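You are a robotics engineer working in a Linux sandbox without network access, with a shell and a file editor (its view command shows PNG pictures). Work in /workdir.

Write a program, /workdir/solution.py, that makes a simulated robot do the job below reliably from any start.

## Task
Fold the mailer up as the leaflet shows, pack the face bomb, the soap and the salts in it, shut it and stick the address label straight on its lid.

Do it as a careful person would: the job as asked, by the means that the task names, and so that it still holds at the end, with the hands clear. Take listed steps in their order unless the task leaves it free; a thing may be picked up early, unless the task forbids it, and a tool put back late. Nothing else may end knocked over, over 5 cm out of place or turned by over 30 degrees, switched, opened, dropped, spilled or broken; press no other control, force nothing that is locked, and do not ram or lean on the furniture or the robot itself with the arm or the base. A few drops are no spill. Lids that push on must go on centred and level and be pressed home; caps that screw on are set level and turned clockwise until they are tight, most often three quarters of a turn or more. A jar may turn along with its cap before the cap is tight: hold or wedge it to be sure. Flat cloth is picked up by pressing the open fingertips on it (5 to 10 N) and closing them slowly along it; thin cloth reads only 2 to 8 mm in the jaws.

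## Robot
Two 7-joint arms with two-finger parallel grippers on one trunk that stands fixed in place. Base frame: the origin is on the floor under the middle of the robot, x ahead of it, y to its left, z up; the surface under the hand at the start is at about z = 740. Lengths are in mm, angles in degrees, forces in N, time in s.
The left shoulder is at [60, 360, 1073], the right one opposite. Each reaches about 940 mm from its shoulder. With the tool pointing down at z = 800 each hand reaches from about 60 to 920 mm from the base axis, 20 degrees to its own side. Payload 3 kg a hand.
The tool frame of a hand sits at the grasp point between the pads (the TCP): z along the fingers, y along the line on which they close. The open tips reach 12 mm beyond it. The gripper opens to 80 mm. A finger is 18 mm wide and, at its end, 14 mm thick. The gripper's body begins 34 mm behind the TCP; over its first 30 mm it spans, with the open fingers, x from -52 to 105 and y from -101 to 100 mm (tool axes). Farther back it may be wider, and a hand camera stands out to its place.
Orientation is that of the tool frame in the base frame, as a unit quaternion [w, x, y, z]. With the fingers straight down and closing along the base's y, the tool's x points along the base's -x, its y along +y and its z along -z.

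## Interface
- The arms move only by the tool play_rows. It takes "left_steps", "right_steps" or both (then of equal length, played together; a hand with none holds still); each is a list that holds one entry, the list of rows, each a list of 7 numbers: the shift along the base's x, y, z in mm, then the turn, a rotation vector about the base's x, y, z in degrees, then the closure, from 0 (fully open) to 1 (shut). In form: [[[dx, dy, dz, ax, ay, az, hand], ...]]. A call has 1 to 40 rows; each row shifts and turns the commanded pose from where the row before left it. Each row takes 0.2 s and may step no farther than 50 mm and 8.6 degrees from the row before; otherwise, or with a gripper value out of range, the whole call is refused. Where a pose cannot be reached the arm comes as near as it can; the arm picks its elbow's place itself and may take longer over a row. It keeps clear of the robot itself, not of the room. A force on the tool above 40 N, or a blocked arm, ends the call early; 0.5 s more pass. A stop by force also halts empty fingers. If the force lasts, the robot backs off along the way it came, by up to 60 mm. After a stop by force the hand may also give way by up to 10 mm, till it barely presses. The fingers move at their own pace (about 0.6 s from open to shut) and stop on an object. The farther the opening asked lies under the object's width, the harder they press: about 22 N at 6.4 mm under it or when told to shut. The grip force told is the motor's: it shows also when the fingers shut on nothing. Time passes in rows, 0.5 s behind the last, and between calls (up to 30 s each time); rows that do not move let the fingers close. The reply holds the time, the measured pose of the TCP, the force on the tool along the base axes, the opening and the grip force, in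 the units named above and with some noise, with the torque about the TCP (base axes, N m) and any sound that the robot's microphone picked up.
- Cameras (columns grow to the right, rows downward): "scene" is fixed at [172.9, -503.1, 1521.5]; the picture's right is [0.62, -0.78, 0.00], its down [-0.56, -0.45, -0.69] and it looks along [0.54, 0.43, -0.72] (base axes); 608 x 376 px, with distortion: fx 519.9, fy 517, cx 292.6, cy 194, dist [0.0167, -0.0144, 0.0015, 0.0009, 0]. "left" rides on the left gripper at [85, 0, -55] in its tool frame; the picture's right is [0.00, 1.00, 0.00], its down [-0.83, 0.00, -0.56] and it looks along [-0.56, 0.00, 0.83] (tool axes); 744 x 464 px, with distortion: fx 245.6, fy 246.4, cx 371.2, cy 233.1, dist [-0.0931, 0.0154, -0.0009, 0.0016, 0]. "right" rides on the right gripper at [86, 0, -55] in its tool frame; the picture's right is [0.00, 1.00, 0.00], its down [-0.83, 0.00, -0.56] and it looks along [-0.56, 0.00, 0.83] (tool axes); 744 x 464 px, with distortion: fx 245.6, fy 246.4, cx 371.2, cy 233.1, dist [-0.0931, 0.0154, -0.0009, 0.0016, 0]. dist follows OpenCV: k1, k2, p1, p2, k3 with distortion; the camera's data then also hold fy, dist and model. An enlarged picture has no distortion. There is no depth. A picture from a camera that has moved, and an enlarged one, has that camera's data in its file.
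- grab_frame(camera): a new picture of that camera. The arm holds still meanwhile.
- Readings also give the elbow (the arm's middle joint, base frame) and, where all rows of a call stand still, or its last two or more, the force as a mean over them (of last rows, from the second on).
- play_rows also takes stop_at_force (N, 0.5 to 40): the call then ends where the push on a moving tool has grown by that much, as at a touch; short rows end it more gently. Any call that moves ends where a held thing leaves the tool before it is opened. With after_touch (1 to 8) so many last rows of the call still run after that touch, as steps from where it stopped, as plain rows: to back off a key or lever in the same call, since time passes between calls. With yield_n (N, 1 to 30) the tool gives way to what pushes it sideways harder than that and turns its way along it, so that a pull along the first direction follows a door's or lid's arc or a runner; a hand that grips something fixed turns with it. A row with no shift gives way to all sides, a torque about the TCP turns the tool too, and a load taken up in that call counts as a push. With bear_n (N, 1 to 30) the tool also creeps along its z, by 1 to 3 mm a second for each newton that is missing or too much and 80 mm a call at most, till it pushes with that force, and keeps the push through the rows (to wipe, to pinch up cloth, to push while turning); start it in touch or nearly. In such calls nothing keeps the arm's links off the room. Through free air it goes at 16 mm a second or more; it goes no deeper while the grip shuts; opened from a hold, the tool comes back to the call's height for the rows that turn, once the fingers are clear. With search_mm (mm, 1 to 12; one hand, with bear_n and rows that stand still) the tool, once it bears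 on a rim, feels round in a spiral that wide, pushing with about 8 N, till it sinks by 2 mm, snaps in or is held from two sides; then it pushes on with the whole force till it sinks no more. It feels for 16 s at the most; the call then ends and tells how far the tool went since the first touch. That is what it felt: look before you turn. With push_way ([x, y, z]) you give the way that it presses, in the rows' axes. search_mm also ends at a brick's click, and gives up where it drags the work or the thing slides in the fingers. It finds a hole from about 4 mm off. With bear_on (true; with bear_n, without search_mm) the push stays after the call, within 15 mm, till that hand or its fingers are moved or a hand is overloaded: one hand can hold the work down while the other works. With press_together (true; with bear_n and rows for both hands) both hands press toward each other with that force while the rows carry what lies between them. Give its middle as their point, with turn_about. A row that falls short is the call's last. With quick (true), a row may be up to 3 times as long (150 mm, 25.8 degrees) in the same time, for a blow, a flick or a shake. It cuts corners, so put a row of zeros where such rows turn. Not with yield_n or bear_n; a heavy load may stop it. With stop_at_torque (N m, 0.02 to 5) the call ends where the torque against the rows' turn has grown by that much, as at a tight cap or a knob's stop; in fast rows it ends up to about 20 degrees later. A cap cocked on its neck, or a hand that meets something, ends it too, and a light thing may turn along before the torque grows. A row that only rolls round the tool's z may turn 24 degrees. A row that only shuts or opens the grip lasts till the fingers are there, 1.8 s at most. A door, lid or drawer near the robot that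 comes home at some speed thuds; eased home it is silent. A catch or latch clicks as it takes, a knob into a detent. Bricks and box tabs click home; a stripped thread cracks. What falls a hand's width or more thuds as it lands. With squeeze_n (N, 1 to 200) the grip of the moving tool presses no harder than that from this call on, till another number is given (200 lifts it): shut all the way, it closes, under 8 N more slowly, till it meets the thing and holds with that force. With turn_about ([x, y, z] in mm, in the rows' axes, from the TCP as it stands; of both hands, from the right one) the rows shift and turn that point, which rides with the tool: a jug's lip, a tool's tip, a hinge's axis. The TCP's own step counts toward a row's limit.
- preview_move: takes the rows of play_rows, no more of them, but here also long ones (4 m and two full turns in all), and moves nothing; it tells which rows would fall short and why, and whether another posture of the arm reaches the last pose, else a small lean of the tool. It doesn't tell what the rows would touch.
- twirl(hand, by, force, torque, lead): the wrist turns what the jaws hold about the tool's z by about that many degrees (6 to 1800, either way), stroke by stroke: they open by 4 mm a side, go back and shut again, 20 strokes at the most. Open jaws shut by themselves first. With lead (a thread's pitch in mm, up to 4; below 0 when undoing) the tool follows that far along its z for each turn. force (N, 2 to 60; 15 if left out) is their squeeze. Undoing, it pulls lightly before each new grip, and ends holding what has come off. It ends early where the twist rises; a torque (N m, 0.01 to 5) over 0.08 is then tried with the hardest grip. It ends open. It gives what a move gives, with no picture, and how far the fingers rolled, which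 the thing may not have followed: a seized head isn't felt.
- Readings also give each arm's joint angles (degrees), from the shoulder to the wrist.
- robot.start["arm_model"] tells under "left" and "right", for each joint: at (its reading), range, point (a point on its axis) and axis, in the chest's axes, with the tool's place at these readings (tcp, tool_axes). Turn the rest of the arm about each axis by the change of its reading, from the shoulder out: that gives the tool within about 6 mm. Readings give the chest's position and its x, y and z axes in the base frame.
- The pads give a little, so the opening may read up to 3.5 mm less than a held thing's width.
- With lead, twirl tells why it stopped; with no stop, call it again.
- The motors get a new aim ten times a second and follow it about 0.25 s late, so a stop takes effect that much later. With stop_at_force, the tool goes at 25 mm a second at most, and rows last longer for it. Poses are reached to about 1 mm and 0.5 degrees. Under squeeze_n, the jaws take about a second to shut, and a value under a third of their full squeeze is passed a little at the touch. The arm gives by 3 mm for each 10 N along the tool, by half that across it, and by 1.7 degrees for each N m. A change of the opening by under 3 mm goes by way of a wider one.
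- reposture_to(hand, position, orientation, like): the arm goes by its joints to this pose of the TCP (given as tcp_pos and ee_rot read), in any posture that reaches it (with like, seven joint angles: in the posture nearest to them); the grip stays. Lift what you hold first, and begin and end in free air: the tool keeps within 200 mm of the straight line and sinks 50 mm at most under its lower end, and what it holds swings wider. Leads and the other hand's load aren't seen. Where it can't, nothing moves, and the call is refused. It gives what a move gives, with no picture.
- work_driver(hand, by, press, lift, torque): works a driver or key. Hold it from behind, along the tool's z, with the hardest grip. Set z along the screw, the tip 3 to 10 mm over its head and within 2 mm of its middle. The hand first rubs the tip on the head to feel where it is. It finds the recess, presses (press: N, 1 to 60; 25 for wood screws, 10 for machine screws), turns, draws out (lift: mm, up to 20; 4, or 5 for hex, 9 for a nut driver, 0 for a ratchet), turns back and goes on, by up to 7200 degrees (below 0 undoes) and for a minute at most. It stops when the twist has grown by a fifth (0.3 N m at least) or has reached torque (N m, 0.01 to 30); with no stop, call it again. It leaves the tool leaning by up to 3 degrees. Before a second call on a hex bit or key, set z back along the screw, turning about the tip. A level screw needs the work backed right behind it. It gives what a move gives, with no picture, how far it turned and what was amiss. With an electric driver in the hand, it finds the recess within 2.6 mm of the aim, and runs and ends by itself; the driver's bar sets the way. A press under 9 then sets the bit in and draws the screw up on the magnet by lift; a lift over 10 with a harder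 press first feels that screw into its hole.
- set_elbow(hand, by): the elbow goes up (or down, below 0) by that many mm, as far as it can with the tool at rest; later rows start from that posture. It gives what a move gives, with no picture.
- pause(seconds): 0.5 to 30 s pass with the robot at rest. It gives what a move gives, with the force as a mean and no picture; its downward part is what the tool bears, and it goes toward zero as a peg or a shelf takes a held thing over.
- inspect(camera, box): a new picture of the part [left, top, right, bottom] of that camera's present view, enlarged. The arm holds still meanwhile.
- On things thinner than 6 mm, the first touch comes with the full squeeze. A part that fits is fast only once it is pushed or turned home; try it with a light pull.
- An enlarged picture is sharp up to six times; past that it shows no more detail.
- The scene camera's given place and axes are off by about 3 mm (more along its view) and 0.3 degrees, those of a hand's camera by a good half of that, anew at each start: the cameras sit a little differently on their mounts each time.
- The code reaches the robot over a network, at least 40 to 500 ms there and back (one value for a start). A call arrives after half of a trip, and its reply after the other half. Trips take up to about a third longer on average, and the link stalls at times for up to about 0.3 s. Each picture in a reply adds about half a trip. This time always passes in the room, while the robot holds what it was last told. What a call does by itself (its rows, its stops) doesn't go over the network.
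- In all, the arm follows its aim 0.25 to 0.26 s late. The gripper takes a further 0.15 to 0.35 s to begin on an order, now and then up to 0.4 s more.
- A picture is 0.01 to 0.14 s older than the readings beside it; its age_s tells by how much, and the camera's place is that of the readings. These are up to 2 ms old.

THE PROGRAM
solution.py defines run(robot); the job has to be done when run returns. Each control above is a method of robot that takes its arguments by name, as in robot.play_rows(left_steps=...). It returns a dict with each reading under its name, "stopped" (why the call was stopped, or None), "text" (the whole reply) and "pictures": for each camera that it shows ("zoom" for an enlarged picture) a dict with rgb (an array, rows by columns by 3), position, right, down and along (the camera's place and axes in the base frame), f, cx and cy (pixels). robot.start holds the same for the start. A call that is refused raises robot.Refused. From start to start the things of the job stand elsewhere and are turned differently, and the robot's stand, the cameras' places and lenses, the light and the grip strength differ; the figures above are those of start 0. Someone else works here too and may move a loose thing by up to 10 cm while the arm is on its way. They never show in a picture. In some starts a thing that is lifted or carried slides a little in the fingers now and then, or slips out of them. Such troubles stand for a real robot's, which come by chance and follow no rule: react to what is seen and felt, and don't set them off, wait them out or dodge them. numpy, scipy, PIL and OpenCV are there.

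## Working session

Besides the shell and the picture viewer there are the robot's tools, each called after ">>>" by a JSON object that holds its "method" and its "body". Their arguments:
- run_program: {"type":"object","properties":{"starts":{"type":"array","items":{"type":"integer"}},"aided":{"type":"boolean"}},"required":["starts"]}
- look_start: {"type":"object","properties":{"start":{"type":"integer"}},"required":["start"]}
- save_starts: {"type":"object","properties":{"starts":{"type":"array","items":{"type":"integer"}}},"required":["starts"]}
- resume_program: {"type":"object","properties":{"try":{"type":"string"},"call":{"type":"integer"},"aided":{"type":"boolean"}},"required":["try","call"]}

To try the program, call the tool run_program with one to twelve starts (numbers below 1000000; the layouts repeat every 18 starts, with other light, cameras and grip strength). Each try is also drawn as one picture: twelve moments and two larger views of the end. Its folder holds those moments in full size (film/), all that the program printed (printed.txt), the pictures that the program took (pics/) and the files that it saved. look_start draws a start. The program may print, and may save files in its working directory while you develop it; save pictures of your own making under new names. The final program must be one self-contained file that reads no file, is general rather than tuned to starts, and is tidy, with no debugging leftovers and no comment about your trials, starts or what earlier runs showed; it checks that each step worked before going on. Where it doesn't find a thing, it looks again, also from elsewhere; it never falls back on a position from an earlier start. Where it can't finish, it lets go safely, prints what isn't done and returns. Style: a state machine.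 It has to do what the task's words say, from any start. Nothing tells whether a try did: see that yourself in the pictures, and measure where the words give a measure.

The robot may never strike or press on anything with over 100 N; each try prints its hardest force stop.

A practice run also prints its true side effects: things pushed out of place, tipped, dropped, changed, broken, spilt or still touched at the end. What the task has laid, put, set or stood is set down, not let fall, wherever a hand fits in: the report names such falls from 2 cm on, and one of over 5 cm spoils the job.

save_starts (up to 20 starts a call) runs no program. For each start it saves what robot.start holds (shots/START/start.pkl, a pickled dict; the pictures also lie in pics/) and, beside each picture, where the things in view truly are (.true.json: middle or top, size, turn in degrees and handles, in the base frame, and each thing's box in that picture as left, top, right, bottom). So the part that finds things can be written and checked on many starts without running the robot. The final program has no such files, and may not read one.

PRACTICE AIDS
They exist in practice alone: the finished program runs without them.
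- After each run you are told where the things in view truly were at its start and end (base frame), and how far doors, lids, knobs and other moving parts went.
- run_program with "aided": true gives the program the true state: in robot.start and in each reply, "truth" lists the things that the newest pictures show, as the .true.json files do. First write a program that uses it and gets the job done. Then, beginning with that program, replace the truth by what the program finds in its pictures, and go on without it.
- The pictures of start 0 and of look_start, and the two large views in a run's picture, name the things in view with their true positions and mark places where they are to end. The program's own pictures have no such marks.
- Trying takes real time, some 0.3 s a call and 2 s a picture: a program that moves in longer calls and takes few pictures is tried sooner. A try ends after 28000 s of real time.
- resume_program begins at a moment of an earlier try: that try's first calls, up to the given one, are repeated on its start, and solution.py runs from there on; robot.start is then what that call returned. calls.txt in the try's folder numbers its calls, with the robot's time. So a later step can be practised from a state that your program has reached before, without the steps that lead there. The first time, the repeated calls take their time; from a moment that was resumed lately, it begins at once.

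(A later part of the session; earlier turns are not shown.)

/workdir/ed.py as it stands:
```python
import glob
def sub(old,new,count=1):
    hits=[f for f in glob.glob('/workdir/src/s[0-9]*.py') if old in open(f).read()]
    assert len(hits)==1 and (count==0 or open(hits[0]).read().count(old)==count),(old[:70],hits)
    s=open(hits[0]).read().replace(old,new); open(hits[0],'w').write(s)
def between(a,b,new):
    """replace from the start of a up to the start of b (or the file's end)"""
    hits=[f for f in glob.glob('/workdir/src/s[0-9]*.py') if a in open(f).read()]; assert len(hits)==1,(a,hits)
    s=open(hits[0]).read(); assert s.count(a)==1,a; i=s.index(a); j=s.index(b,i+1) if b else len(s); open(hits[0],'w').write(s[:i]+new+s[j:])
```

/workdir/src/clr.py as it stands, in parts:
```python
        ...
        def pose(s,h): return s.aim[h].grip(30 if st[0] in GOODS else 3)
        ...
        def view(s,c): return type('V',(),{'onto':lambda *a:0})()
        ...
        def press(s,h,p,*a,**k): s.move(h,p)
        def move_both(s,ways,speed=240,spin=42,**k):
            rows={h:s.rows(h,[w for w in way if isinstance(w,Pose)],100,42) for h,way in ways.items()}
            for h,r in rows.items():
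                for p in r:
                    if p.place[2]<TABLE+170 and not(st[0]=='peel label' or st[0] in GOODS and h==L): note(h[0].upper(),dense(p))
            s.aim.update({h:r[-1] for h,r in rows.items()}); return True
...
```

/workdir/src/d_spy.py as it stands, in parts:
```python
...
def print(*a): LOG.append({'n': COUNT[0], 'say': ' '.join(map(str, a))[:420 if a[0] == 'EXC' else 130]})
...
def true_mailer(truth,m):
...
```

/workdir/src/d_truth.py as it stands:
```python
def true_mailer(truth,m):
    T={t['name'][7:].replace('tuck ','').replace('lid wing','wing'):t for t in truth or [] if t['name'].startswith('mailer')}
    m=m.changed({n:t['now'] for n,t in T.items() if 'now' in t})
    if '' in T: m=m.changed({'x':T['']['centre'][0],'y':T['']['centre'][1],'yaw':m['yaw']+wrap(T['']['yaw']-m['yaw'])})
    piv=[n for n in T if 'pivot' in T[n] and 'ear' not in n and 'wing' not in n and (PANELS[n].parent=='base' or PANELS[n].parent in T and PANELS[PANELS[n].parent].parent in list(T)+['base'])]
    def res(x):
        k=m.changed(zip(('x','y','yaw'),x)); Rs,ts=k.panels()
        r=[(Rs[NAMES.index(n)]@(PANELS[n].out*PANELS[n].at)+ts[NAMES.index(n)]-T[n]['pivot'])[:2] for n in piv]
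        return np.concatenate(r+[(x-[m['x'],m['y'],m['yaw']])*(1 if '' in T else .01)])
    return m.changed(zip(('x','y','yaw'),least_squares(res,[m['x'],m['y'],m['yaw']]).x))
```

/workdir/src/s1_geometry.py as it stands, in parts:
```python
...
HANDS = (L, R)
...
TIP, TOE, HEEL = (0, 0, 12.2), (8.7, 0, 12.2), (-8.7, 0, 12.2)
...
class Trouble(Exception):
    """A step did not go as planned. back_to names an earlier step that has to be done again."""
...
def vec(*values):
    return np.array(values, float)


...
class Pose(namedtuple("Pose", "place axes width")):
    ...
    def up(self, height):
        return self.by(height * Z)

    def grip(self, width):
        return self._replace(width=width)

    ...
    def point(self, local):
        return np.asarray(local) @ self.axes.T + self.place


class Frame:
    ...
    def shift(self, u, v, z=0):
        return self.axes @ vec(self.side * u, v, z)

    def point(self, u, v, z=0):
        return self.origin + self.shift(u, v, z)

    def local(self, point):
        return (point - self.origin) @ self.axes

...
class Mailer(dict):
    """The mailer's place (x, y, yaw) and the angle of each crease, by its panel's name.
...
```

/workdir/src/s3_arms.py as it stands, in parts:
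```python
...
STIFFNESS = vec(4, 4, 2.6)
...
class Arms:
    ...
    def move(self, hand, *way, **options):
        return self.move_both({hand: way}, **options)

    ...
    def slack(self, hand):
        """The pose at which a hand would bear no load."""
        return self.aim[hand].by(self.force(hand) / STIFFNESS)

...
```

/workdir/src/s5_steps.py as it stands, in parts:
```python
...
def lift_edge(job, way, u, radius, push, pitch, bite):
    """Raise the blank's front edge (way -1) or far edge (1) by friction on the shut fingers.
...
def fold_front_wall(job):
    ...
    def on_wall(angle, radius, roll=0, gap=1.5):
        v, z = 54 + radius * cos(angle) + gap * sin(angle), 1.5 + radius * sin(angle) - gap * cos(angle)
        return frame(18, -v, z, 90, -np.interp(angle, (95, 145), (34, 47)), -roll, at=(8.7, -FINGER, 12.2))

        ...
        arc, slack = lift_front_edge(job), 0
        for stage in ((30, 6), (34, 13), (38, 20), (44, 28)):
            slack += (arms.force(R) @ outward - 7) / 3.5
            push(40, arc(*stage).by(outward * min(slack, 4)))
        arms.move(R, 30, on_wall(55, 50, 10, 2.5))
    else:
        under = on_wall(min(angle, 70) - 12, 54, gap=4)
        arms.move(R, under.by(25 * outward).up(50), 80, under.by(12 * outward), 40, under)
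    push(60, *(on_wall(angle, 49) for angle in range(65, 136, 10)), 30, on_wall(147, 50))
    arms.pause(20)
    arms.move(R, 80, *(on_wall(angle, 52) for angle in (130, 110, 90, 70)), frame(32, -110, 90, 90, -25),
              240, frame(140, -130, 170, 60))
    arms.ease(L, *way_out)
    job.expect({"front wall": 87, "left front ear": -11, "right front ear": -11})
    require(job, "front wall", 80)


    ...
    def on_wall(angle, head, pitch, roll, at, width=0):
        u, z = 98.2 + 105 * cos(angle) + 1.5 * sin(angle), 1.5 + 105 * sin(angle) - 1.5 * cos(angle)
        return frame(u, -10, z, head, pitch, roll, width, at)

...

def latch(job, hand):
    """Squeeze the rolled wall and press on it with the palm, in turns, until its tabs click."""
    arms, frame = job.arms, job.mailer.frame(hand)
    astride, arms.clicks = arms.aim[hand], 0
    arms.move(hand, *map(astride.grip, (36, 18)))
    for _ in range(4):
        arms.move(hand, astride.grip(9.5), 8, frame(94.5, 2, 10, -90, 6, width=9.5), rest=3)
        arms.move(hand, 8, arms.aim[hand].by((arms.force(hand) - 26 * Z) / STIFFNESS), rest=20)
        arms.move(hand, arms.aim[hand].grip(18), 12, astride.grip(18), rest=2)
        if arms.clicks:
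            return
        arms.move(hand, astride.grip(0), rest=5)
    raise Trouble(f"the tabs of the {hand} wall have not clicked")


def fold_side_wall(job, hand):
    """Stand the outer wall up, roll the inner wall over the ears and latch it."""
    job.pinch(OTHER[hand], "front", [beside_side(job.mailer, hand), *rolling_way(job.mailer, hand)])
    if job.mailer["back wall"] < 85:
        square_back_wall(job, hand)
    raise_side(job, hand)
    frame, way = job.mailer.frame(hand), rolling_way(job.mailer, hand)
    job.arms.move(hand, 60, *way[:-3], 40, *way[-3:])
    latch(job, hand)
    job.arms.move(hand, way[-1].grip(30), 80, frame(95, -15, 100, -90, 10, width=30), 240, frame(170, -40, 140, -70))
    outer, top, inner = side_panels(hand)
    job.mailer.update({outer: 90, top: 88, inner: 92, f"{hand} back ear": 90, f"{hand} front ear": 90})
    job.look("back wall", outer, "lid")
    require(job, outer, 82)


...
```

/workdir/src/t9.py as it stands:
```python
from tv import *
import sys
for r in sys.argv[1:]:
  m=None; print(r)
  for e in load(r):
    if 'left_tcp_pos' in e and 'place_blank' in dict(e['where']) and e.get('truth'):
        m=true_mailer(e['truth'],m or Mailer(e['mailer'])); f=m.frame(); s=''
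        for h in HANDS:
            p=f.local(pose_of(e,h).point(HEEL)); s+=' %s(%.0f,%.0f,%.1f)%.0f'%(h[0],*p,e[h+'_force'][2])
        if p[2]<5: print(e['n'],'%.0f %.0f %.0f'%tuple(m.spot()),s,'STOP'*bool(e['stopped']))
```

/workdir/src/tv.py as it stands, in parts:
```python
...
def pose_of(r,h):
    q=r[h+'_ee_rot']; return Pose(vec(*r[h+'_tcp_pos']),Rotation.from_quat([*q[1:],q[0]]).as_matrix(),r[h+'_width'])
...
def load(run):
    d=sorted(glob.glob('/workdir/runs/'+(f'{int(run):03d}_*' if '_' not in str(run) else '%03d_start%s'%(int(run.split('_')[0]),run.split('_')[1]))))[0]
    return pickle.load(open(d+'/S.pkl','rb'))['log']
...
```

>>> {"method": "run_program", "body": {"starts": [100,102,103,109], "aided": true}}

```text
start 100: the program ran to its end; ended at 340 s after 156 calls; force stops 3, the hardest at 40 N; side effects: none; picture: runs/071_start100/film.png
truly, at the start (base frame, mm): mailer middle [537.0, -73.0, 741.0], turned -106.0 degrees; face bomb middle [715.0, 306.0, 756.0], turned 40.0 degrees; mailer inside top [541.0, -74.0, 743.0], turned -106.0 degrees; soap middle [631.0, 293.0, 754.0], turned 98.0 degrees; salts middle [547.0, 281.0, 755.0], turned 98.0 degrees; address label middle [576.0, -341.0, 815.0], turned -57.0 degrees; label feeder middle [612.0, -317.0, 777.0], turned -57.0 degrees; mailer right lid wing middle [666.0, -222.0, 741.0], turned to 0.0 degrees (shut 90.0, open 0.0); mailer right back ear middle [583.0, -209.0, 741.0], turned to 0.0 degrees (shut 90.0, open 0.0); mailer right wall top middle [493.0, -227.0, 741.0], turned to 0.0 degrees (shut 90.0, open 0.0); mailer right outer wall middle [502.0, -195.0, 741.0], turned to -0.0 degrees (shut 90.0, open 0.0); order pan middle [631.0, 293.0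, 745.0], turned 98.0 degrees; mailer right inner wall middle [485.0, -257.0, 741.0], turned to 0.0 degrees (shut 90.0, open 0.0); mailer lid middle [695.0, -118.0, 741.0], turned to -0.0 degrees (shut 90.0, open 0.0); mailer back wall middle [617.0, -96.0, 741.0], turned to -0.0 degrees (shut 90.0, open 0.0); mailer tuck flap middle [770.0, -139.0, 741.0], turned to -0.0 degrees (shut 90.0, open 0.0)
truly, at the end (base frame, mm): mailer middle [536.0, -25.0, 750.0], turned -100.0 degrees; face bomb middle [715.0, 306.0, 756.0], turned 40.0 degrees; mailer inside top [540.0, -26.0, 750.0], turned -100.0 degrees; soap middle [631.0, 293.0, 754.0], turned 98.0 degrees; salts middle [547.0, 281.0, 755.0], turned 98.0 degrees; address label middle [576.0, -341.0, 815.0], turned -57.0 degrees; mailer front wall middle [485.0, -16.0, 786.0], turned to 84.9 degrees (shut 90.0, open 0.0); mailer left front ear middle [502.0, 101.0, 785.0], turned to -6.9 degrees (shut 90.0, open 0.0); mailer right front ear middle [462.0, -133.0, 785.0], turned to -6.9 degrees (shut 90.0, open 0.0); mailer leaflet middle [969.0, -126.0, 873.0], turned -86.0 degrees; mailer tuck flap middle [773.0, -67.0, 756.0], turned to 0.6 degrees (shut 90.0, open 0.0); mailer back wall middle [617.0, -39.0, 742.0], turned to 8.2 degrees (shut 90.0, open 0.0); mailer left outer wall middle [558.0, 100.0, 750.0], turned to 0.1 degrees (shut 90.0, open 0.0); mailer right outer wall middle [514.0, -151.0, 750.0], turned to 0.0 degrees (shut 90.0, open 0.0); mailer right lid wing middle [679.0, -160.0, 747.0], turned to 0.1 degrees (shut 90.0, open 0.0); mailer lid middle [697.0, -53.0, 747.0], turned to 6.3 degrees (shut 90.0, open 0.0)
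truly, parts that move: mailer right lid wing turns from 90 (shut) to 0 (open) degrees: 0 at the start, 0 to 0.1 on the way, 0.1 at the end; mailer right back ear turns from 90 (shut) to 0 (open) degrees: 0 at the start, 0 to 0.2 on the way, 0.2 at the end; mailer right wall top turns from 90 (shut) to 0 (open) degrees: 0 at the start, 0 to 0 on the way, -0 at the end; mailer right outer wall turns from 90 (shut) to 0 (open) degrees: -0 at the start, -0 to 0.4 on the way, 0 at the end; mailer right inner wall turns from 90 (shut) to 0 (open) degrees: 0 at the start, 0 to 0 on the way, -0 at the end; mailer lid turns from 90 (shut) to 0 (open) degrees: -0 at the start, -0 to 6.8 on the way, 6.3 at the end; mailer back wall turns from 90 (shut) to 0 (open) degrees: -0 at the start, -0 to 8.3 on the way, 8.2 at the end; mailer tuck flap turns from 90 (shut) to 0 (open) degrees: -0 at the start, -0 to 0.9 on the way, 0.6 at the end

start 102: the program ran to its end; ended at 647 s after 249 calls; force stops 13, the hardest at 55 N; side effects: none; picture: runs/071_start102/film.png
truly, at the start (base frame, mm): mailer middle [636.0, -55.0, 741.0], turned -176.0 degrees; face bomb middle [535.0, 331.0, 756.0], turned 130.0 degrees; mailer inside top [636.0, -59.0, 743.0], turned -176.0 degrees; soap middle [547.0, 247.0, 754.0], turned -172.0 degrees; salts middle [560.0, 163.0, 755.0], turned -172.0 degrees; address label middle [655.0, -390.0, 815.0], turned -110.0 degrees; order pan middle [547.0, 247.0, 745.0], turned -172.0 degrees; mailer right front ear middle [512.0, 19.0, 741.0], turned to -0.0 degrees (shut 90.0, open 0.0); mailer right lid wing middle [539.0, -227.0, 741.0], turned to 0.0 degrees (shut 90.0, open 0.0); mailer right back ear middle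 [523.0, -144.0, 741.0], turned to 0.0 degrees (shut 90.0, open 0.0); mailer front wall middle [630.0, 28.0, 741.0], turned to 0.0 degrees (shut 90.0, open 0.0); mailer lid middle [647.0, -219.0, 741.0], turned to -0.0 degrees (shut 90.0, open 0.0); mailer back wall middle [641.0, -138.0, 741.0], turned to -0.0 degrees (shut 90.0, open 0.0); mailer right outer wall middle [508.0, -63.0, 741.0], turned to -0.0 degrees (shut 90.0, open 0.0); mailer tuck flap middle [652.0, -296.0, 741.0], turned to -0.0 degrees (shut 90.0, open 0.0); mailer right wall top middle [476.0, -66.0, 741.0], turned to 0.0 degrees (shut 90.0, open 0.0)
truly, at the end (base frame, mm): mailer middle [505.0, -124.0, 741.0], turned -117.0 degrees; face bomb middle [535.0, 331.0, 756.0], turned 130.0 degrees; mailer inside top [509.0, -125.0, 743.0], turned -117.0 degrees; soap middle [547.0, 247.0, 754.0], turned -172.0 degrees; salts middle [560.0, 163.0, 755.0], turned -172.0 degrees; address label middle [655.0, -390.0, 815.0], turned -110.0 degrees; mailer left lid wing middle [612.0, -56.0, 852.0], turned to -1.0 degrees (shut 90.0, open 0.0); mailer left wall top middle [548.0, -39.0, 800.0], turned to 75.6 degrees (shut 90.0, open 0.0); mailer right lid wing middle [514.0, -249.0, 852.0], turned to 0.2 degrees (shut 90.0, open 0.0); mailer tuck flap middle [567.0, -155.0, 929.0], turned to 0.6 degrees (shut 90.0, open 0.0); mailer right front ear middle [421.0, -206.0, 770.0], turned to 46.7 degrees (shut 90.0, open 0.0); mailer left inner wall middle [546.0, -42.0, 773.0], turned to 103.4 degrees (shut 90.0, open 0.0); mailer left outer wall middle [549.0, -36.0, 771.0], turned to 89.7 degrees (shut 90.0, open 0.0); mailer left back ear middle [578.0, -54.0, 772.0], turned to 89.5 degrees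 (shut 90.0, open 0.0); mailer lid middle [563.0, -153.0, 851.0], turned to 3.9 degrees (shut 90.0, open 0.0); mailer right inner wall middle [419.0, -295.0, 745.0], turned to 1.2 degrees (shut 90.0, open 0.0)
truly, parts that move: mailer right front ear turns from 90 (shut) to 0 (open) degrees: -0 at the start, -23.9 to 154.4 on the way, 46.7 at the end; mailer right lid wing turns from 90 (shut) to 0 (open) degrees: 0 at the start, 0 to 0.3 on the way, 0.2 at the end; mailer right back ear turns from 90 (shut) to 0 (open) degrees: 0 at the start, -10.4 to 147.6 on the way, 42.4 at the end; mailer front wall turns from 90 (shut) to 0 (open) degrees: 0 at the start, 0 to 144.9 on the way, 88.3 at the end; mailer lid turns from 90 (shut) to 0 (open) degrees: -0 at the start, -0.1 to 15.3 on the way, 3.9 at the end; mailer back wall turns from 90 (shut) to 0 (open) degrees: -0 at the start, -0.1 to 146.3 on the way, 85.8 at the end; mailer right outer wall turns from 90 (shut) to 0 (open) degrees: -0 at the start, -12.3 to 28.2 on the way, 1.2 at the end; mailer tuck flap turns from 90 (shut) to 0 (open) degrees: -0 at the start, -0 to 2.2 on the way, 0.6 at the end

start 103: the program ran to its end; ended at 376 s after 180 calls; force stops 4, the hardest at 40 N; side effects: none; picture: runs/071_start103/film.png
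truly, at the start (base frame, mm): mailer middle [521.0, -144.0, 741.0], turned -61.0 degrees; face bomb middle [479.0, 166.0, 756.0], turned -75.0 degrees; mailer inside top [525.0, -142.0, 743.0], turned -61.0 degrees; soap middle [503.0, 248.0, 754.0], turned -17.0 degrees; salts middle [527.0, 329.0, 755.0], turned -17.0 degrees; address label middle [539.0, -499.0, 815.0], turned -55.0 degrees; mailer right outer wall middle [582.0, -256.0, 741.0], turned to -0.0 degrees (shut 90.0, open 0.0); mailer right front ear middle [506.0, -287.0, 741.0], turned to -0.0 degrees (shut 90.0, open 0.0); mailer right wall top middle [598.0, -284.0, 741.0], turned to 0.0 degrees (shut 90.0, open 0.0); mailer right inner wall middle [613.0, -312.0, 741.0], turned to 0.0 degrees (shut 90.0, open 0.0); mailer front wall middle [449.0, -184.0, 741.0], turned to 0.0 degrees (shut 90.0, open 0.0); mailer right back ear middle [650.0, -209.0, 741.0], turned to 0.0 degrees (shut 90.0, open 0.0); mailer back wall middle [594.0, -104.0, 741.0], turned to -0.0 degrees (shut 90.0, open 0.0); label feeder middle [575.0, -475.0, 777.0], turned -55.0 degrees; mailer right lid wing middle [718.0, -160.0, 741.0], turned to 0.0 degrees (shut 90.0, open 0.0); mailer left front ear middle [393.0, -79.0, 741.0], turned to -0.0 degrees (shut 90.0, open 0.0)
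truly, at the end (base frame, mm): mailer middle [537.0, -125.0, 745.0], turned -102.0 degrees; face bomb middle [479.0, 166.0, 756.0], turned -75.0 degrees; mailer inside top [541.0, -126.0, 746.0], turned -102.0 degrees; soap middle [503.0, 248.0, 754.0], turned -17.0 degrees; salts middle [527.0, 329.0, 755.0], turned -17.0 degrees; address label middle [539.0, -499.0, 815.0], turned -55.0 degrees; mailer front wall middle [484.0, -113.0, 777.0], turned to 84.5 degrees (shut 90.0, open 0.0); mailer left front ear middle [506.0, 3.0, 776.0], turned to -4.7 degrees (shut 90.0, open 0.0); mailer leaflet middle [960.0, -212.0, 873.0], turned -94.0 degrees; mailer right front ear middle [457.0, -229.0, 776.0], turned to -4.7 degrees (shut 90.0, open 0.0); mailer tuck flap middle [773.0, -174.0, 757.0], turned to 1.2 degrees (shut 90.0, open 0.0); mailer back wall middle [619.0, -142.0, 742.0], turned to 3.6 degrees (shut 90.0, open 0.0); mailer left outer wall middle [564.0, 0.0, 745.0], turned to 0.7 degrees (shut 90.0, open 0.0); mailer right lid wing middle [676.0, -265.0, 748.0], turned to 0.2 degrees (shut 90.0, open 0.0); mailer right outer wall middle [511.0, -249.0, 745.0], turned to 0.1 degrees (shut 90.0, open 0.0); mailer lid middle [698.0, -159.0, 748.0], turned to 6.8 degrees (shut 90.0, open 0.0)
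truly, parts that move: mailer right outer wall turns from 90 (shut) to 0 (open) degrees: -0 at the start, -0 to 0.2 on the way, 0.1 at the end; mailer right front ear turns from 90 (shut) to 0 (open) degrees: -0 at the start, -16.7 to -0 on the way, -4.7 at the end; mailer right wall top turns from 90 (shut) to 0 (open) degrees: 0 at the start, -0.1 to 0 on the way, -0.1 at the end; mailer right inner wall turns from 90 (shut) to 0 (open) degrees: 0 at the start, 0 to 0 on the way, -0 at the end; mailer front wall turns from 90 (shut) to 0 (open) degrees: 0 at the start, 0 to 142.3 on the way, 84.5 at the end; mailer right back ear turns from 90 (shut) to 0 (open) degrees: 0 at the start, 0 to 0.2 on the way, 0.2 at the end; mailer back wall turns from 90 (shut) to 0 (open) degrees: -0 at the start, -0 to 3.7 on the way, 3.6 at the end; mailer right lid wing turns from 90 (shut) to 0 (open) degrees: 0 at the start, 0 to 0.2 on the way, 0.2 at the end

start 109: the program ran to its end; ended at 387 s after 173 calls; force stops 1, the hardest at 40 N; side effects: none; picture: runs/071_start109/film.png
truly, at the start (base frame, mm): mailer middle [658.0, 89.0, 741.0], turned 139.0 degrees; face bomb middle [532.0, 411.0, 756.0], turned -154.0 degrees; mailer inside top [655.0, 86.0, 743.0], turned 139.0 degrees; soap middle [617.0, 402.0, 754.0], turned -96.0 degrees; salts middle [702.0, 394.0, 755.0], turned -96.0 degrees; address label middle [618.0, -216.0, 815.0], turned -73.0 degrees; order pan middle [617.0, 402.0, 745.0], turned -96.0 degrees; mailer right lid wing middle [468.0, 37.0, 741.0], turned to 0.0 degrees (shut 90.0, open 0.0); mailer tuck flap middle [498.0, -92.0, 741.0], turned to -0.0 degrees (shut 90.0, open 0.0); mailer lid middle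 [549.0, -34.0, 741.0], turned to -0.0 degrees (shut 90.0, open 0.0); mailer right back ear middle [515.0, 106.0, 741.0], turned to 0.0 degrees (shut 90.0, open 0.0); mailer back wall middle [603.0, 27.0, 741.0], turned to -0.0 degrees (shut 90.0, open 0.0); mailer right inner wall middle [514.0, 216.0, 741.0], turned to 0.0 degrees (shut 90.0, open 0.0); mailer left lid wing middle [630.0, -106.0, 741.0], turned to 0.0 degrees (shut 90.0, open 0.0); mailer right front ear middle [623.0, 229.0, 741.0], turned to -0.0 degrees (shut 90.0, open 0.0); red air hose middle [741.0, 600.0, 751.0]
truly, at the end (base frame, mm): mailer middle [541.0, 82.0, 742.0], turned -89.0 degrees; face bomb middle [532.0, 411.0, 756.0], turned -154.0 degrees; mailer inside top [545.0, 82.0, 743.0], turned -89.0 degrees; soap middle [617.0, 402.0, 754.0], turned -96.0 degrees; salts middle [702.0, 394.0, 755.0], turned -96.0 degrees; address label middle [618.0, -216.0, 815.0], turned -73.0 degrees; mailer front wall middle [486.0, 81.0, 770.0], turned to 86.9 degrees (shut 90.0, open 0.0); mailer left front ear middle [479.0, 199.0, 769.0], turned to -11.7 degrees (shut 90.0, open 0.0); mailer right front ear middle [483.0, -37.0, 769.0], turned to -11.7 degrees (shut 90.0, open 0.0); mailer back wall middle [624.0, 84.0, 741.0], turned to 0.0 degrees (shut 90.0, open 0.0); mailer tuck flap middle [783.0, 87.0, 742.0], turned to 0.4 degrees (shut 90.0, open 0.0); mailer left outer wall middle [539.0, 210.0, 742.0], turned to 0.3 degrees (shut 90.0, open 0.0); mailer right outer wall middle [543.0, -45.0, 742.0], turned to 0.0 degrees (shut 90.0, open 0.0); mailer right lid wing middle [708.0, -23.0, 742.0], turned to 0.2 degrees (shut 90.0, open 0.0); mailer lid middle [706.0, 85.0, 742.0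], turned to 0.0 degrees (shut 90.0, open 0.0); mailer left back ear middle [621.0, 202.0, 742.0], turned to 0.4 degrees (shut 90.0, open 0.0)
truly, parts that move: mailer right lid wing turns from 90 (shut) to 0 (open) degrees: 0 at the start, 0 to 0.3 on the way, 0.2 at the end; mailer tuck flap turns from 90 (shut) to 0 (open) degrees: -0 at the start, -0 to 0.5 on the way, 0.4 at the end; mailer lid turns from 90 (shut) to 0 (open) degrees: -0 at the start, -0.1 to 0.1 on the way, 0 at the end; mailer right back ear turns from 90 (shut) to 0 (open) degrees: 0 at the start, 0 to 0.4 on the way, 0.1 at the end; mailer back wall turns from 90 (shut) to 0 (open) degrees: -0 at the start, -0.1 to -0 on the way, 0 at the end; mailer right inner wall turns from 90 (shut) to 0 (open) degrees: 0 at the start, 0 to 0 on the way, -0 at the end; mailer left lid wing turns from 90 (shut) to 0 (open) degrees: 0 at the start, 0 to 0.3 on the way, 0.3 at the end; mailer right front ear turns from 90 (shut) to 0 (open) degrees: -0 at the start, -26.3 to 0.1 on the way, -11.7 at the end
```

```bash
cd /workdir; ./log 71 s | head -c 9000
```

```text
>> 071_start100
|survey@0 |place blank@15 [20 JOLT r r6]  ;|front crease@26 F=1 ;F=10 ;|front wall@50 F=85 feL=-6 feR=-6 ;|back crease@75 B=8? rock=0? lid=4? flap=0? ;!90 back crease: the back wall stands at 8 degrees |recover@90 B=8? rock=0? lid=4? flap=0? ;|back crease@93 [102 JOLT l r7] !106 back crease: the blank's edge has slipped off the fingers |recover@106 B=8? rock=0? lid=6? flap=1? ;|back crease@111 !121 back crease: the blank's edge has slipped off the fingers |recover@121 B=7? rock=0? lid=6? flap=1? ;|back crease@126 [135 JOLT l r8] !139 back crease: the blank's edge has slipped off the fingers |recover@139 B=8? rock=0? lid=5?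 flap=1? ;|back crease@144 !154 back crease: the blank's edge has slipped off the fingers |give up@154 !154 Not done: back crease, back wall, right ears, left ears, left wall, right wall, open lid, face bomb, soap, salts, left wing, right t=340 cpu=37
>> 071_start102
|survey@0 |place blank@15  ; ; ;|front crease@46 F=1 ;[65 JOLT l r3] F=8 ;|front wall@72 F=86 feL=-9 feR=-9 ;|back crease@97 B=20? rock=0? lid=3? flap=0? (-4,1,-0);|back wall@111 B=86? rock=0? lid=6 flap=-0 beL=-10? beR=-11 ;|right ears@125  ;B=76 beR=89? feR=90 lid=5 ;|left ears@139  ; ;B=76 beL=91? feL=89 lid=3 ;|left wall@160 B=89 lid=3 ;oL=39 tL=11 iL=5 ;!191 left wall: the tabs of the left wall have not clicked |recover@191 [192 JOLT l r10] [195 stopped in row 4 (right hand): limit at 55 N] [197 stopped in row 3 (left hand): limit at 43 N] [200 stopped in row 3 (left hand): limit at 41 N] !200 recover: stopped in row 3 (left hand): the force on the tool passed its limit at 41 N |recover@200 [201 stopped in row 6 (right hand): limit at 53 N] [204 stopped in row 3 (left hand): limit at 50 N] [207 stopped in row 3 (right hand): limit at 55 N] [210 stopped in row 3 (right hand): limit at 48 N] !210 recover: stopped in row 3 (right hand): the force on the tool passed its limit at 48 N |recover@210 [211 stopped in row 8 (right hand): limit at 45 N] [214 stopped in row 3 (left hand): limit at 44 N] [217 stopped in row 3 (left hand): limit at 45 N] [220 stopped in row 3 (right hand): limit at 45 N] !220 recover: stopped in row 3 (right hand): the force on the tool passed its limit at 45 N |recover@220 B=83? lid=4 oL=111(true 90) tL=17(true 76) iL=4(true 103) ;|left wall@226 [227 right : row 3 (row 3: the arm would meet the robot's body; short by 45.0 mm and] !227 left wall: the right hand cannot reach |recover@227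 B=83? lid=4 oL=91 tL=54(true 76) iL=-1(true 103) ;|left wall@233 [234 right : row 2 (row 2: the arm would meet the robot's body; short by 19.0 mm and] !234 left wall: the right hand cannot reach |recover@234 [235 right : row 2 (row 2: the arm would meet the robot's body; short by 11.0 mm and] B=83? lid=3 oL=90 tL=52(true 76) iL=1(true 103) ;|left wall@240 [241 right : row 2 (row 2: the arm would meet the robot's body; short by 23.0 mm and] !241 left wall: the right hand cannot reach |recover@241 B=83? lid=3 oL=91 tL=53(true 76) iL=-0(true 103) ;|left wall@247 [248 right : row 2 (row 2: the arm would meet the robot's body; short by 25.0 mm and] !248 left wall: the right hand cannot reach |give up@248 !248 Not done: left wall, right wall, open lid, face bomb, soap, salts, left wing, right wing, flap, shut lid, peel label, lay label, p t=647 cpu=86
>> 071_start103
|survey@0 |place blank@15 [20 JOLT l r4]  ; ; ;|front crease@45 F=-0 ;F=9 ;|front wall@68 [71 JOLT l r4] [93 JOLT l r4] F=84 feL=-4 feR=-4 ;|back crease@101 B=3? rock=0? lid=5? flap=1? ;!115 back crease: the back wall stands at 3 degrees |recover@115 B=3? rock=0? lid=5? flap=0? ;|back crease@119 !129 back crease: the blank's edge has slipped off the fingers |recover@129 B=3? rock=0? lid=6? flap=1? ;|back crease@135 [144 JOLT l r13] !148 back crease: the blank's edge has slipped off the fingers |recover@148 B=3? rock=0? lid=6? flap=1? ;|back crease@154 !164 back crease: the blank's edge has slipped off the fingers |recover@164 B=4? rock=0? lid=6? flap=1? ;|back crease@170 !178 back crease: the blank's edge has slipped off the fingers |give up@178 !178 Not done: back crease, back wall, right ears, left ears, left wall, right wall, open lid, face bomb, soap, salts, left wing, right t=376 cpu=40
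>> 071_start109
|survey@0 |place blank@15 [26 JOLT r r2]  ; ; ; ;|front crease@62 F=-0 ;F=9 ;|front wall@85 F=87 feL=-10 feR=-11 ;|back crease@109 [115 right : row 1 (row 1: the arm is stretched; short by 5.0 mm and 0.0 degrees)] !115 back crease: the right hand cannot reach |recover@115 [116 left : row 13 (row 13: the arm would meet the other arm; short by 19.0 mm and 0] B=0? rock=0? lid=-0? flap=1? ;|back crease@121 [129 right : row 1 (row 1: the arm is stretched; short by 8.0 mm and 1.0 degrees)] !129 back crease: the right hand cannot reach |recover@129 [130 left : row 13 (row 13: the arm would meet the other arm; short by 28.0 mm and 0] B=0? rock=0? lid=-0? flap=1? ;|back crease@136 [143 right : row 1 (row 1: the arm is stretched; short by 11.0 mm and 1.0 degrees)] !143 back crease: the right hand cannot reach |recover@143 B=0? rock=0? lid=-0? flap=1? ;|back crease@150 [158 right : row 1 (row 1: the arm is stretched; short by 10.0 mm and 1.0 degrees)] !158 back crease: the right hand cannot reach |recover@158 [159 left : row 13 (row 13: the arm would meet the other arm; short by 10.0 mm and 0] B=0? rock=0? lid=-0? flap=1? ;|back crease@165 [171 right : row 1 (row 1: the arm is stretched; short by 10.0 mm and 1.0 degrees)] !171 back crease: the right hand cannot reach |give up@171 !171 Not done: back crease, back wall, right ears, left ears, left wall, right wall, open lid, face bomb, soap, salts, left wing, right [172 left : row 13 (row 13: the arm would meet the other arm; short by 16.0 mm and 0] t=387 cpu=37
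```

```bash
cd /workdir; for a in "71_100 75 90" "71_103 101 115" "71_102 97 111" "69_100 98 114" "69_101 90 104"; do ./lg $a | grep -e edge -e wall -e ease; echo; done; cd src; python3 t9.py 71_103 71_109 | awk 'NR%2==1 || /STOP/'
```

```text
!75 == back crease
76 wall L(0,-8,106)w70 R(71,242,101)
77 wall L(1,-7,15)w70
83 edge R(47,284,1.9)
84 edge R(49,279,4.0)(1,5,-0)
85 edge R(49,276,24)(-1,5,0) B=4 lid=4
86 wall L(1,-6,3.7)(-0,-5,18)w70 R(152,201,219) B=7
87 ease L(-2,-7,113)w70
!90 back crease: the back wall stands at 8 degrees

!101 == back crease
102 wall L(-1,-4,104)w70 R(69,239,103)
103 wall L(0,-7,13)w70
107 edge R(48,282,1.8)
108 edge R(49,278,4.4)(-1,4,0)
109 edge R(49,276,24)(-0,5,1) B=4 lid=4
110 wall L(1,-7,3.8)(-3,-2,18)w70 R(151,198,221)
111 ease L(-2,-10,115)w70
!115 back crease: the back wall stands at 3 degrees

!97 == back crease
98 wall L(2,-9,105)w70 R(70,240,100)
99 wall L(1,-5,15)w70
103 edge R(49,282,2.7)
104 edge L(1,-6,3.6)(-2,-3,18)w70 R(50,278,2.7)(-1,4,-0)
105 edge R(51,276,23)(0,6,0) B=4 lid=4
106 wall R(151,201,217) B=22
107 ease L(-1,-5,115)w70 M(0,2,0)
!111 == back wall

!98 == back crease
99 wall L(0,-7,104)w70 R(70,240,100)
100 wall L(-0,-6,13)w70
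106 edge R(48,283,3.7)
107 edge R(49,278,2.0)(-0,5,-0)
108 edge L(0,-6,3.7)(-2,-5,18)w70 R(49,276,22)(-0,6,0) B=4 lid=4
109 wall R(148,201,221) B=20
110 ease L(-1,-7,115)w70 M(-1,2,0) F=87
!114 == back wall

!90 == back crease
91 wall L(-0,-8,103)w70 R(73,239,98)
92 wall L(-1,-7,14)w70
96 edge R(50,283,2.8)
97 edge R(49,278,1.9)(-1,3,0)
98 edge R(49,276,22)(0,4,-0) B=4 lid=4
99 wall R(149,203,221) B=20
100 ease L(4,-6,112)w70 M(0,2,0)
!104 == back wall

71_103
20 523 -145 296  l(-78,59,5.5)1 r(98,28,3.1)2 STOP
22 529 -145 290  l(-76,65,5.6)7 r(98,27,3.0)8 
24 547 -139 272  l(-71,76,5.6)8 r(98,22,2.9)8 
32 540 -131 269  l(-79,38,5.3)6 r(97,55,3.0)6 
34 545 -130 262  l(-79,39,5.5)7 r(99,53,2.5)10 
42 546 -129 260  l(-77,34,5.4)3 r(97,61,2.9)9 
19 658 89 139  l(-12,-33,5.4)7 r(16,142,3.0)6 
21 650 130 151  l(23,-38,5.2)6 r(10,140,3.0)9 
23 652 149 171  l(41,-36,5.3)9 r(-10,136,2.8)11 
25 646 137 190  l(66,-24,5.5)9 r(-19,131,3.1)6 
26 644 136 192  l(66,-25,5.4)3 r(-18,131,3.4)1 STOP
27 645 136 193  l(68,-24,5.5)8 r(-19,131,2.9)6 
35 641 135 196  l(-66,-2,5.3)7 r(80,102,2.9)10 
37 627 143 209  l(-55,-12,5.6)5 r(69,115,3.0)9 
39 597 119 227  l(-36,-28,5.4)8 r(68,119,3.1)10 
41 571 110 244  l(-17,-41,5.6)9 r(66,119,2.8)8 
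49 563 101 252  l(-76,25,5.3)8 r(96,66,2.8)9 
51 550 84 265  l(-73,17,5.6)7 r(96,69,2.8)9 
59 545 79 271  l(-81,42,5.3)6 r(98,48,3.0)7 
```

```bash
cd /workdir; ./lg 71_102 166 191; ./lg 71_103 84 93;  ./lg 71_100 62 68
```

```text
   seen (543,-130,260) (-0.3,-0.9,-0.3) B=89 lid=3
168 side L(-237,-5,109)
169 side L(-236,-4,60) R(69,-58,63)w3 F=78 oR=4
170 side L(-211,-3,60)(-5,1,1) R(71,-58,62)(5,-1,-1)w3 M(4,-0,0) oL=4 tL=6 iL=5
171 side L(-181,-4,60) R(61,-55,35)(2,-1,6)w3 F=86 oL=39 tL=9 iL=8 oR=1
   seen (544,-130,259) (-0.3,-1.3,-0.4) oL=39 tL=11 iL=5
174 wall L(-93,5,24)w60 M(-2,1,0) oL=88 tL=95 iL=47
175 atch L(-93,4,24)(2,-0,0)w21 R(60,-56,35)(-1,-0,6)w3 M(-3,-0,0) tL=92 iL=70
176 atch L(-94,5,25)(-6,-2,30)w17 M(-3,0,0) tL=77 iL=90
177 atch L(-95,4,19)(-3,-0,21)w13 M(-3,0,0) tL=69 iL=105
178 atch L(-93,4,24)w18 M(-2,0,1) tL=72 iL=96
179 atch L(-96,5,24)(-3,0,0)w9 R(62,-56,35)(2,-0,6)w3 tL=69 iL=111
180 atch L(-94,4,18)(-7,-3,20)w12 iL=106
181 atch L(-95,4,18)(-3,1,24)w13
182 atch L(-93,4,23)w18 M(-2,-0,0) iL=98
183 atch L(-96,4,23)(-3,0,1)w9 iL=112
184 atch L(-95,4,18)(-7,-4,22)w11 iL=109
185 atch L(-95,4,18)(-5,2,22)w11
186 atch L(-93,4,22)w18 M(-2,-0,0) tL=72 iL=96
187 atch L(-95,5,22)(-4,0,0)w9 tL=69 iL=111
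188 atch L(-94,5,18)(-6,-1,21)w12 iL=107
189 atch L(-94,5,18)(-5,-2,25)w12
190 atch L(-93,4,22)w18 M(-2,-0,0) tL=72 iL=97
191 atch L(-95,5,22)(-3,0,1)w9 tL=69 iL=111
!191 left wall: the tabs of the left wall have not clicked
!191 == recover
84 edge R(30,-109,20)(0,-6,-1) M(0,3,0) F=32
85 push R(30,-107,22)(-1,-4,-2) M(0,3,0) F=35
86 push R(31,-103,26)(-2,-4,-2) M(0,3,0) F=39
87 push R(31,-100,28)(-2,-4,-2) M(0,3,0) F=42
88 push R(31,-94,32)(-1,-3,-3) M(0,3,0) F=49
89 wall R(32,-92,34)(2,-2,-4) M(0,3,0)
90 push R(31,-22,28)(3,-8,14) M(1,3,1) F=141 feL=-11 feR=-11
91 wall R(32,-21,27)(2,-6,12) M(0,3,1) feL=-17 feR=-17
92 wall R(137,-131,171) M(0,3,0) F=85 feL=-5 feR=-5
93 ease L(-10,19,7)w70 M(0,3,0)  JOLT l r4
62 push R(30,-109,22)(1,-5,-2)
63 push R(29,-107,24)(2,-5,-2) F=36
64 push R(29,-103,27)(-1,-4,-3) F=40
65 push R(30,-97,31)(-1,-3,-3) F=47
66 wall R(32,-92,34)(1,-4,-1) F=52
67 push L(-10,19,6)(1,4,23)w70 R(31,-23,29)(2,-9,13) F=141 feL=-12 feR=-12
68 wall feL=-19 feR=-19
```

```bash
cd /workdir; python3 - <<'E'
import pickle
for r,n in(('071_start102','left wall'),('071_start103','back crease')):
    print([(e['n'],e['state']) for e in pickle.load(open('runs/%s/S.pkl'%r,'rb'))['states'] if e['state']==n][:1])
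from ed import *
between('def latch(job, hand):','def fold_side_wall','''def latch(job, hand):
    """Squeeze the rolled wall, then slide down it and press with the palm, until its tabs click."""
    arms, astride = job.arms, job.arms.aim[hand]
    arms.clicks = 0
    for squeeze in (12, 18, 8, 14):
        arms.move(hand, *map(astride.grip, (36, 18, 0)), rest=5, squeeze_n=squeeze)
        arms.move(hand, 8, arms.slack(hand).up(-12), rest=3)
        arms.move(hand, 8, arms.slack(hand).up(-26 / STIFFNESS[2]), rest=15)
        arms.move(hand, arms.aim[hand].grip(30), 12, astride.grip(30))
        if arms.clicks:
            return
    raise Trouble(f"the tabs of the {hand} wall have not clicked")


''')
sub("*(on_wall(angle, 49) for angle in range(65, 136, 10)), 30, on_wall(147, 50))","*(on_wall(angle, 49) for angle in range(65, 146, 10)), 20, on_wall(149, 50))")
E
cat > src/x.py <<'E'
def trial(job):
    arms=job.arms; arms.aim={h:arms.pose(h) for h in HANDS}; arms.aim[R]=job.way_out[0].grip(0).up(-2)
    arms.aim[L]=arms.aim[L].grip(60)
    latch(job,L); arms.view(L); arms.view(R)
E
./mk x.py "@71_102:left wall"
```

```text
[(160, 'left wall')]
[(101, 'back crease')]
071_start102 160 left wall
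```

>>> {"method": "resume_program", "body": {"try": "071_start102", "call": 174, "aided": true}}

```text
start 102: the program ran to its end; ended at 497 s after 10 calls; force stops 1, the hardest at 40 N; side effects: order box front is still touched; picture: runs/072_start102/film.png
truly, at the start (base frame, mm): mailer middle [636.0, -55.0, 741.0], turned -176.0 degrees; face bomb middle [535.0, 331.0, 756.0], turned 130.0 degrees; mailer inside top [636.0, -59.0, 743.0], turned -176.0 degrees; soap middle [547.0, 247.0, 754.0], turned -172.0 degrees; salts middle [560.0, 163.0, 755.0], turned -172.0 degrees; address label middle [655.0, -390.0, 815.0], turned -110.0 degrees; order pan middle [547.0, 247.0, 745.0], turned -172.0 degrees; mailer right front ear middle [512.0, 19.0, 741.0], turned to -0.0 degrees (shut 90.0, open 0.0); mailer right lid wing middle [539.0, -227.0, 741.0], turned to 0.0 degrees (shut 90.0, open 0.0); mailer right back ear middle [523.0, -144.0, 741.0], turned to 0.0 degrees (shut 90.0, open 0.0); mailer front wall middle [630.0, 28.0, 741.0], turned to 0.0 degrees (shut 90.0, open 0.0); mailer lid middle [647.0, -219.0, 741.0], turned to -0.0 degrees (shut 90.0, open 0.0); mailer back wall middle [641.0, -138.0, 741.0], turned to -0.0 degrees (shut 90.0, open 0.0); mailer right outer wall middle [508.0, -63.0, 741.0], turned to -0.0 degrees (shut 90.0, open 0.0); mailer tuck flap middle [652.0, -296.0, 741.0], turned to -0.0 degrees (shut 90.0, open 0.0); mailer right wall top middle [476.0, -66.0, 741.0], turned to 0.0 degrees (shut 90.0, open 0.0)
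truly, at the end (base frame, mm): mailer middle [544.0, -129.0, 742.0], turned -100.0 degrees; face bomb middle [535.0, 331.0, 756.0], turned 130.0 degrees; salts middle [560.0, 163.0, 755.0], turned -172.0 degrees; address label middle [655.0, -390.0, 815.0], turned -110.0 degrees; mailer left inner wall middle [560.0, -39.0, 772.0], turned to 97.5 degrees (shut 90.0, open 0.0); mailer left outer wall middle [561.0, -32.0, 771.0], turned to 89.5 degrees (shut 90.0, open 0.0); mailer left wall top middle [561.0, -35.0, 800.0], turned to 81.8 degrees (shut 90.0, open 0.0); mailer left back ear middle [593.0, -41.0, 771.0], turned to 89.4 degrees (shut 90.0, open 0.0); mailer left front ear middle [529.0, -29.0, 771.0], turned to 89.4 degrees (shut 90.0, open 0.0); mailer right front ear middle [495.0, -217.0, 771.0], turned to 88.4 degrees (shut 90.0, open 0.0); mailer front wall middle [489.0, -119.0, 770.0], turned to 86.2 degrees (shut 90.0, open 0.0); mailer right outer wall middle [521.0, -254.0, 742.0], turned to 0.7 degrees (shut 90.0, open 0.0); mailer right back ear middle [559.0, -229.0, 771.0], turned to 87.2 degrees (shut 90.0, open 0.0); mailer left lid wing middle [621.0, -33.0, 852.0], turned to 0.3 degrees (shut 90.0, open 0.0); mailer back wall middle [599.0, -139.0, 771.0], turned to 85.0 degrees (shut 90.0, open 0.0); mailer right wall top middle [516.0, -286.0, 742.0], turned to 1.2 degrees (shut 90.0, open 0.0)
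truly, parts that move: mailer right front ear turns from 90 (shut) to 0 (open) degrees: -0 at the start, -23.9 to 154.4 on the way, 88.4 at the end; mailer right lid wing turns from 90 (shut) to 0 (open) degrees: 0 at the start, 0 to 0.3 on the way, 0.2 at the end; mailer right back ear turns from 90 (shut) to 0 (open) degrees: 0 at the start, -10.4 to 147.6 on the way, 87.2 at the end; mailer front wall turns from 90 (shut) to 0 (open) degrees: 0 at the start, 0 to 144.9 on the way, 86.2 at the end; mailer lid turns from 90 (shut) to 0 (open) degrees: -0 at the start, -0.1 to 15.3 on the way, 5.1 at the end; mailer back wall turns from 90 (shut) to 0 (open) degrees: -0 at the start, -0.1 to 146.3 on the way, 85 at the end; mailer right outer wall turns from 90 (shut) to 0 (open) degrees: -0 at the start, -0 to 3.9 on the way, 0.7 at the end; mailer tuck flap turns from 90 (shut) to 0 (open) degrees: -0 at the start, -0 to 2.2 on the way, 0.8 at the end
```

```bash
cd /workdir; ./lg 72; cat > src/x.py <<'E'
def trial(job):
    arms, frame = job.arms, job.mailer.frame()
    pin = frame(0, -15, 3.3, pitch=6, width=70, at=TOE)
    arms.move_both({L: [pin.up(100)], R: [frame(240, 150, 170), frame(70, 240, 100, pitch=8)]})
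    arms.move(L, 80, pin.up(10))
    arms.press(L, pin, 18, frame.shift(0, -3))
    arc = lift_edge(job, 1, 36, 214, 4.5, -8, ((0, 40, 80, 120, 160), (1.5, 2, 1.5, 0.7, -0.5)))
    for a in (10,14,18,22,26,30,38,46):
        arms.move(R,80,arc(a),rest=2); arms.view(R); arms.view(L)
E
./mk x.py "@71_103:back crease"
```

```text
160 run:1521 L(566,-39,24)w60 R(478,-179,35)(0,0,7)w3
161 atch L(-93,6,24)(3,-0,1)w21 R(60,-55,35)(-2,0,6)w3 M(-3,1,0) F=86 B=76 lid=3 feL=89 beL=89 oL=89 tL=92 iL=70 feR=88 beR=87
162 atch L(-93,7,20)(-1,-2,18)w20 M(-3,1,0) tL=84 iL=80
163 atch L(-93,7,17)(-2,0,18)w19 M(-3,1,0) tL=81 iL=87
164 atch L(-93,5,24)w30 M(-2,1,0) iL=78
165 atch L(-95,6,24)w9 tL=70 iL=110
166 atch L(-95,7,22)(-6,-3,19)w9 R(62,-55,34)(3,-0,5)w3 tL=80 iL=100 click, click
168 atch L(-94,5,24)w30 iL=98
071_start103 101 back crease
```

>>> {"method": "resume_program", "body": {"try": "071_start103", "call": 101, "aided": true}}

```text
start 103: the program ran to its end; ended at 226 s after 33 calls; force stops 3, the hardest at 40 N; side effects: order box is still touched; order box flap is still touched; picture: runs/073_start103/film.png
truly, at the start (base frame, mm): mailer middle [521.0, -144.0, 741.0], turned -61.0 degrees; face bomb middle [479.0, 166.0, 756.0], turned -75.0 degrees; mailer inside top [525.0, -142.0, 743.0], turned -61.0 degrees; soap middle [503.0, 248.0, 754.0], turned -17.0 degrees; salts middle [527.0, 329.0, 755.0], turned -17.0 degrees; address label middle [539.0, -499.0, 815.0], turned -55.0 degrees; mailer right outer wall middle [582.0, -256.0, 741.0], turned to -0.0 degrees (shut 90.0, open 0.0); mailer right front ear middle [506.0, -287.0, 741.0], turned to -0.0 degrees (shut 90.0, open 0.0); mailer right wall top middle [598.0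, -284.0, 741.0], turned to 0.0 degrees (shut 90.0, open 0.0); mailer right inner wall middle [613.0, -312.0, 741.0], turned to 0.0 degrees (shut 90.0, open 0.0); mailer front wall middle [449.0, -184.0, 741.0], turned to 0.0 degrees (shut 90.0, open 0.0); mailer right back ear middle [650.0, -209.0, 741.0], turned to 0.0 degrees (shut 90.0, open 0.0); mailer back wall middle [594.0, -104.0, 741.0], turned to -0.0 degrees (shut 90.0, open 0.0); label feeder middle [575.0, -475.0, 777.0], turned -55.0 degrees; mailer right lid wing middle [718.0, -160.0, 741.0], turned to 0.0 degrees (shut 90.0, open 0.0); mailer left front ear middle [393.0, -79.0, 741.0], turned to -0.0 degrees (shut 90.0, open 0.0)
truly, at the end (base frame, mm): mailer middle [544.0, -130.0, 741.0], turned -100.0 degrees; face bomb middle [479.0, 166.0, 756.0], turned -75.0 degrees; soap middle [503.0, 248.0, 754.0], turned -17.0 degrees; salts middle [527.0, 329.0, 755.0], turned -17.0 degrees; mailer front wall middle [489.0, -120.0, 770.0], turned to 84.7 degrees (shut 90.0, open 0.0); mailer tuck flap middle [730.0, -163.0, 865.0], turned to 5.6 degrees (shut 90.0, open 0.0); mailer back wall middle [624.0, -144.0, 753.0], turned to 22.2 degrees (shut 90.0, open 0.0); mailer right outer wall middle [522.0, -256.0, 742.0], turned to 0.1 degrees (shut 90.0, open 0.0); mailer right front ear middle [466.0, -236.0, 769.0], turned to -4.7 degrees (shut 90.0, open 0.0); mailer left outer wall middle [567.0, -4.0, 742.0], turned to 0.1 degrees (shut 90.0, open 0.0); mailer lid middle [683.0, -155.0, 804.0], turned to 28.2 degrees (shut 90.0, open 0.0); mailer left front ear middle [508.0, -3.0, 769.0], turned to -4.7 degrees (shut 90.0, open 0.0); mailer right lid wing middle [665.0, -261.0, 804.0],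 turned to 0.2 degrees (shut 90.0, open 0.0); mailer left back ear middle [644.0, -27.0, 752.0], turned to 0.3 degrees (shut 90.0, open 0.0); mailer left wall top middle [573.0, 27.0, 742.0], turned to -0.0 degrees (shut 90.0, open 0.0); mailer left lid wing middle [703.0, -48.0, 804.0], turned to 0.1 degrees (shut 90.0, open 0.0)
truly, parts that move: mailer right outer wall turns from 90 (shut) to 0 (open) degrees: -0 at the start, -0 to 0.1 on the way, 0.1 at the end; mailer right front ear turns from 90 (shut) to 0 (open) degrees: -0 at the start, -16.7 to -0 on the way, -4.7 at the end; mailer right wall top turns from 90 (shut) to 0 (open) degrees: 0 at the start, 0 to 0 on the way, -0 at the end; mailer right inner wall turns from 90 (shut) to 0 (open) degrees: 0 at the start, 0 to 0 on the way, -0 at the end; mailer front wall turns from 90 (shut) to 0 (open) degrees: 0 at the start, 0 to 142.3 on the way, 84.7 at the end; mailer right back ear turns from 90 (shut) to 0 (open) degrees: 0 at the start, 0 to 0.2 on the way, 0.2 at the end; mailer back wall turns from 90 (shut) to 0 (open) degrees: -0 at the start, -0 to 22.2 on the way, 22.2 at the end; mailer right lid wing turns from 90 (shut) to 0 (open) degrees: 0 at the start, 0 to 0.2 on the way, 0.2 at the end
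```

```bash
cd /workdir/src; cat > t10.py <<'E'
from tv import *
import sys
log=load(sys.argv[1]); m=None
for e in log:
    if e.get('truth') and e.get('mailer'): m=true_mailer(e['truth'],m or Mailer(e['mailer']))
    if 'left_tcp_pos' in e: last=e
    if m and e.get('call')=='grab_frame' and 'left' in e['pictures']:
        f=m.frame(); p=pose_of(last,R)
        print(e['n'],'B %.0f lid %.0f flap %.0f'%(m['back wall'],m['lid'],m['flap']),'edge',m.point('flap',0,268)[1:],'hi',f.local(p.point((8.7,14,12.2))),'lo',f.local(p.point((8.7,-14,12.2))),vec(*last['right_mean force'])@f.axes)
E
python3 t10.py 73
```

```text
113 B 6 lid 6 flap 1 edge [264.4  39. ] hi [ 35.8 265.3  38.8] lo [ 61.6 267.   28.1] [-1.7  4.5  0.5]
116 B 8 lid 8 flap 2 edge [260.9  53.8] hi [ 35.4 261.6  53.7] lo [ 61.2 263.3  43. ] [-0.7  4.6  0.6]
119 B 10 lid 10 flap 3 edge [256.6  67.6] hi [ 35.4 257.4  67.6] lo [ 61.2 259.1  56.9] [1.5 4.1 1. ]
122 B 12 lid 12 flap 4 edge [252.6  78.1] hi [ 33.9 252.8  81.8] lo [ 59.7 254.6  71.1] [0.1 4.9 1.1]
125 B 14 lid 13 flap 4 edge [247.7  89.2] hi [ 34.2 248.2  93.3] lo [ 60.  249.8  82.6] [0.7 2.1 0.2]
128 B 16 lid 15 flap 5 edge [240.6 102.5] hi [ 33.5 241.2 107.1] lo [ 59.3 242.8  96.4] [0.4 2.8 0.8]
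131 B 19 lid 21 flap 6 edge [224.5 125. ] hi [ 32.8 224.2 132.9] lo [ 58.5 225.8 122.2] [1.2 2.8 0.7]
134 B 22 lid 28 flap 6 edge [203.1 146.6] hi [ 32.5 202.9 154.8] lo [ 58.3 204.6 144. ] [-1.8  1.8  0.9]
```

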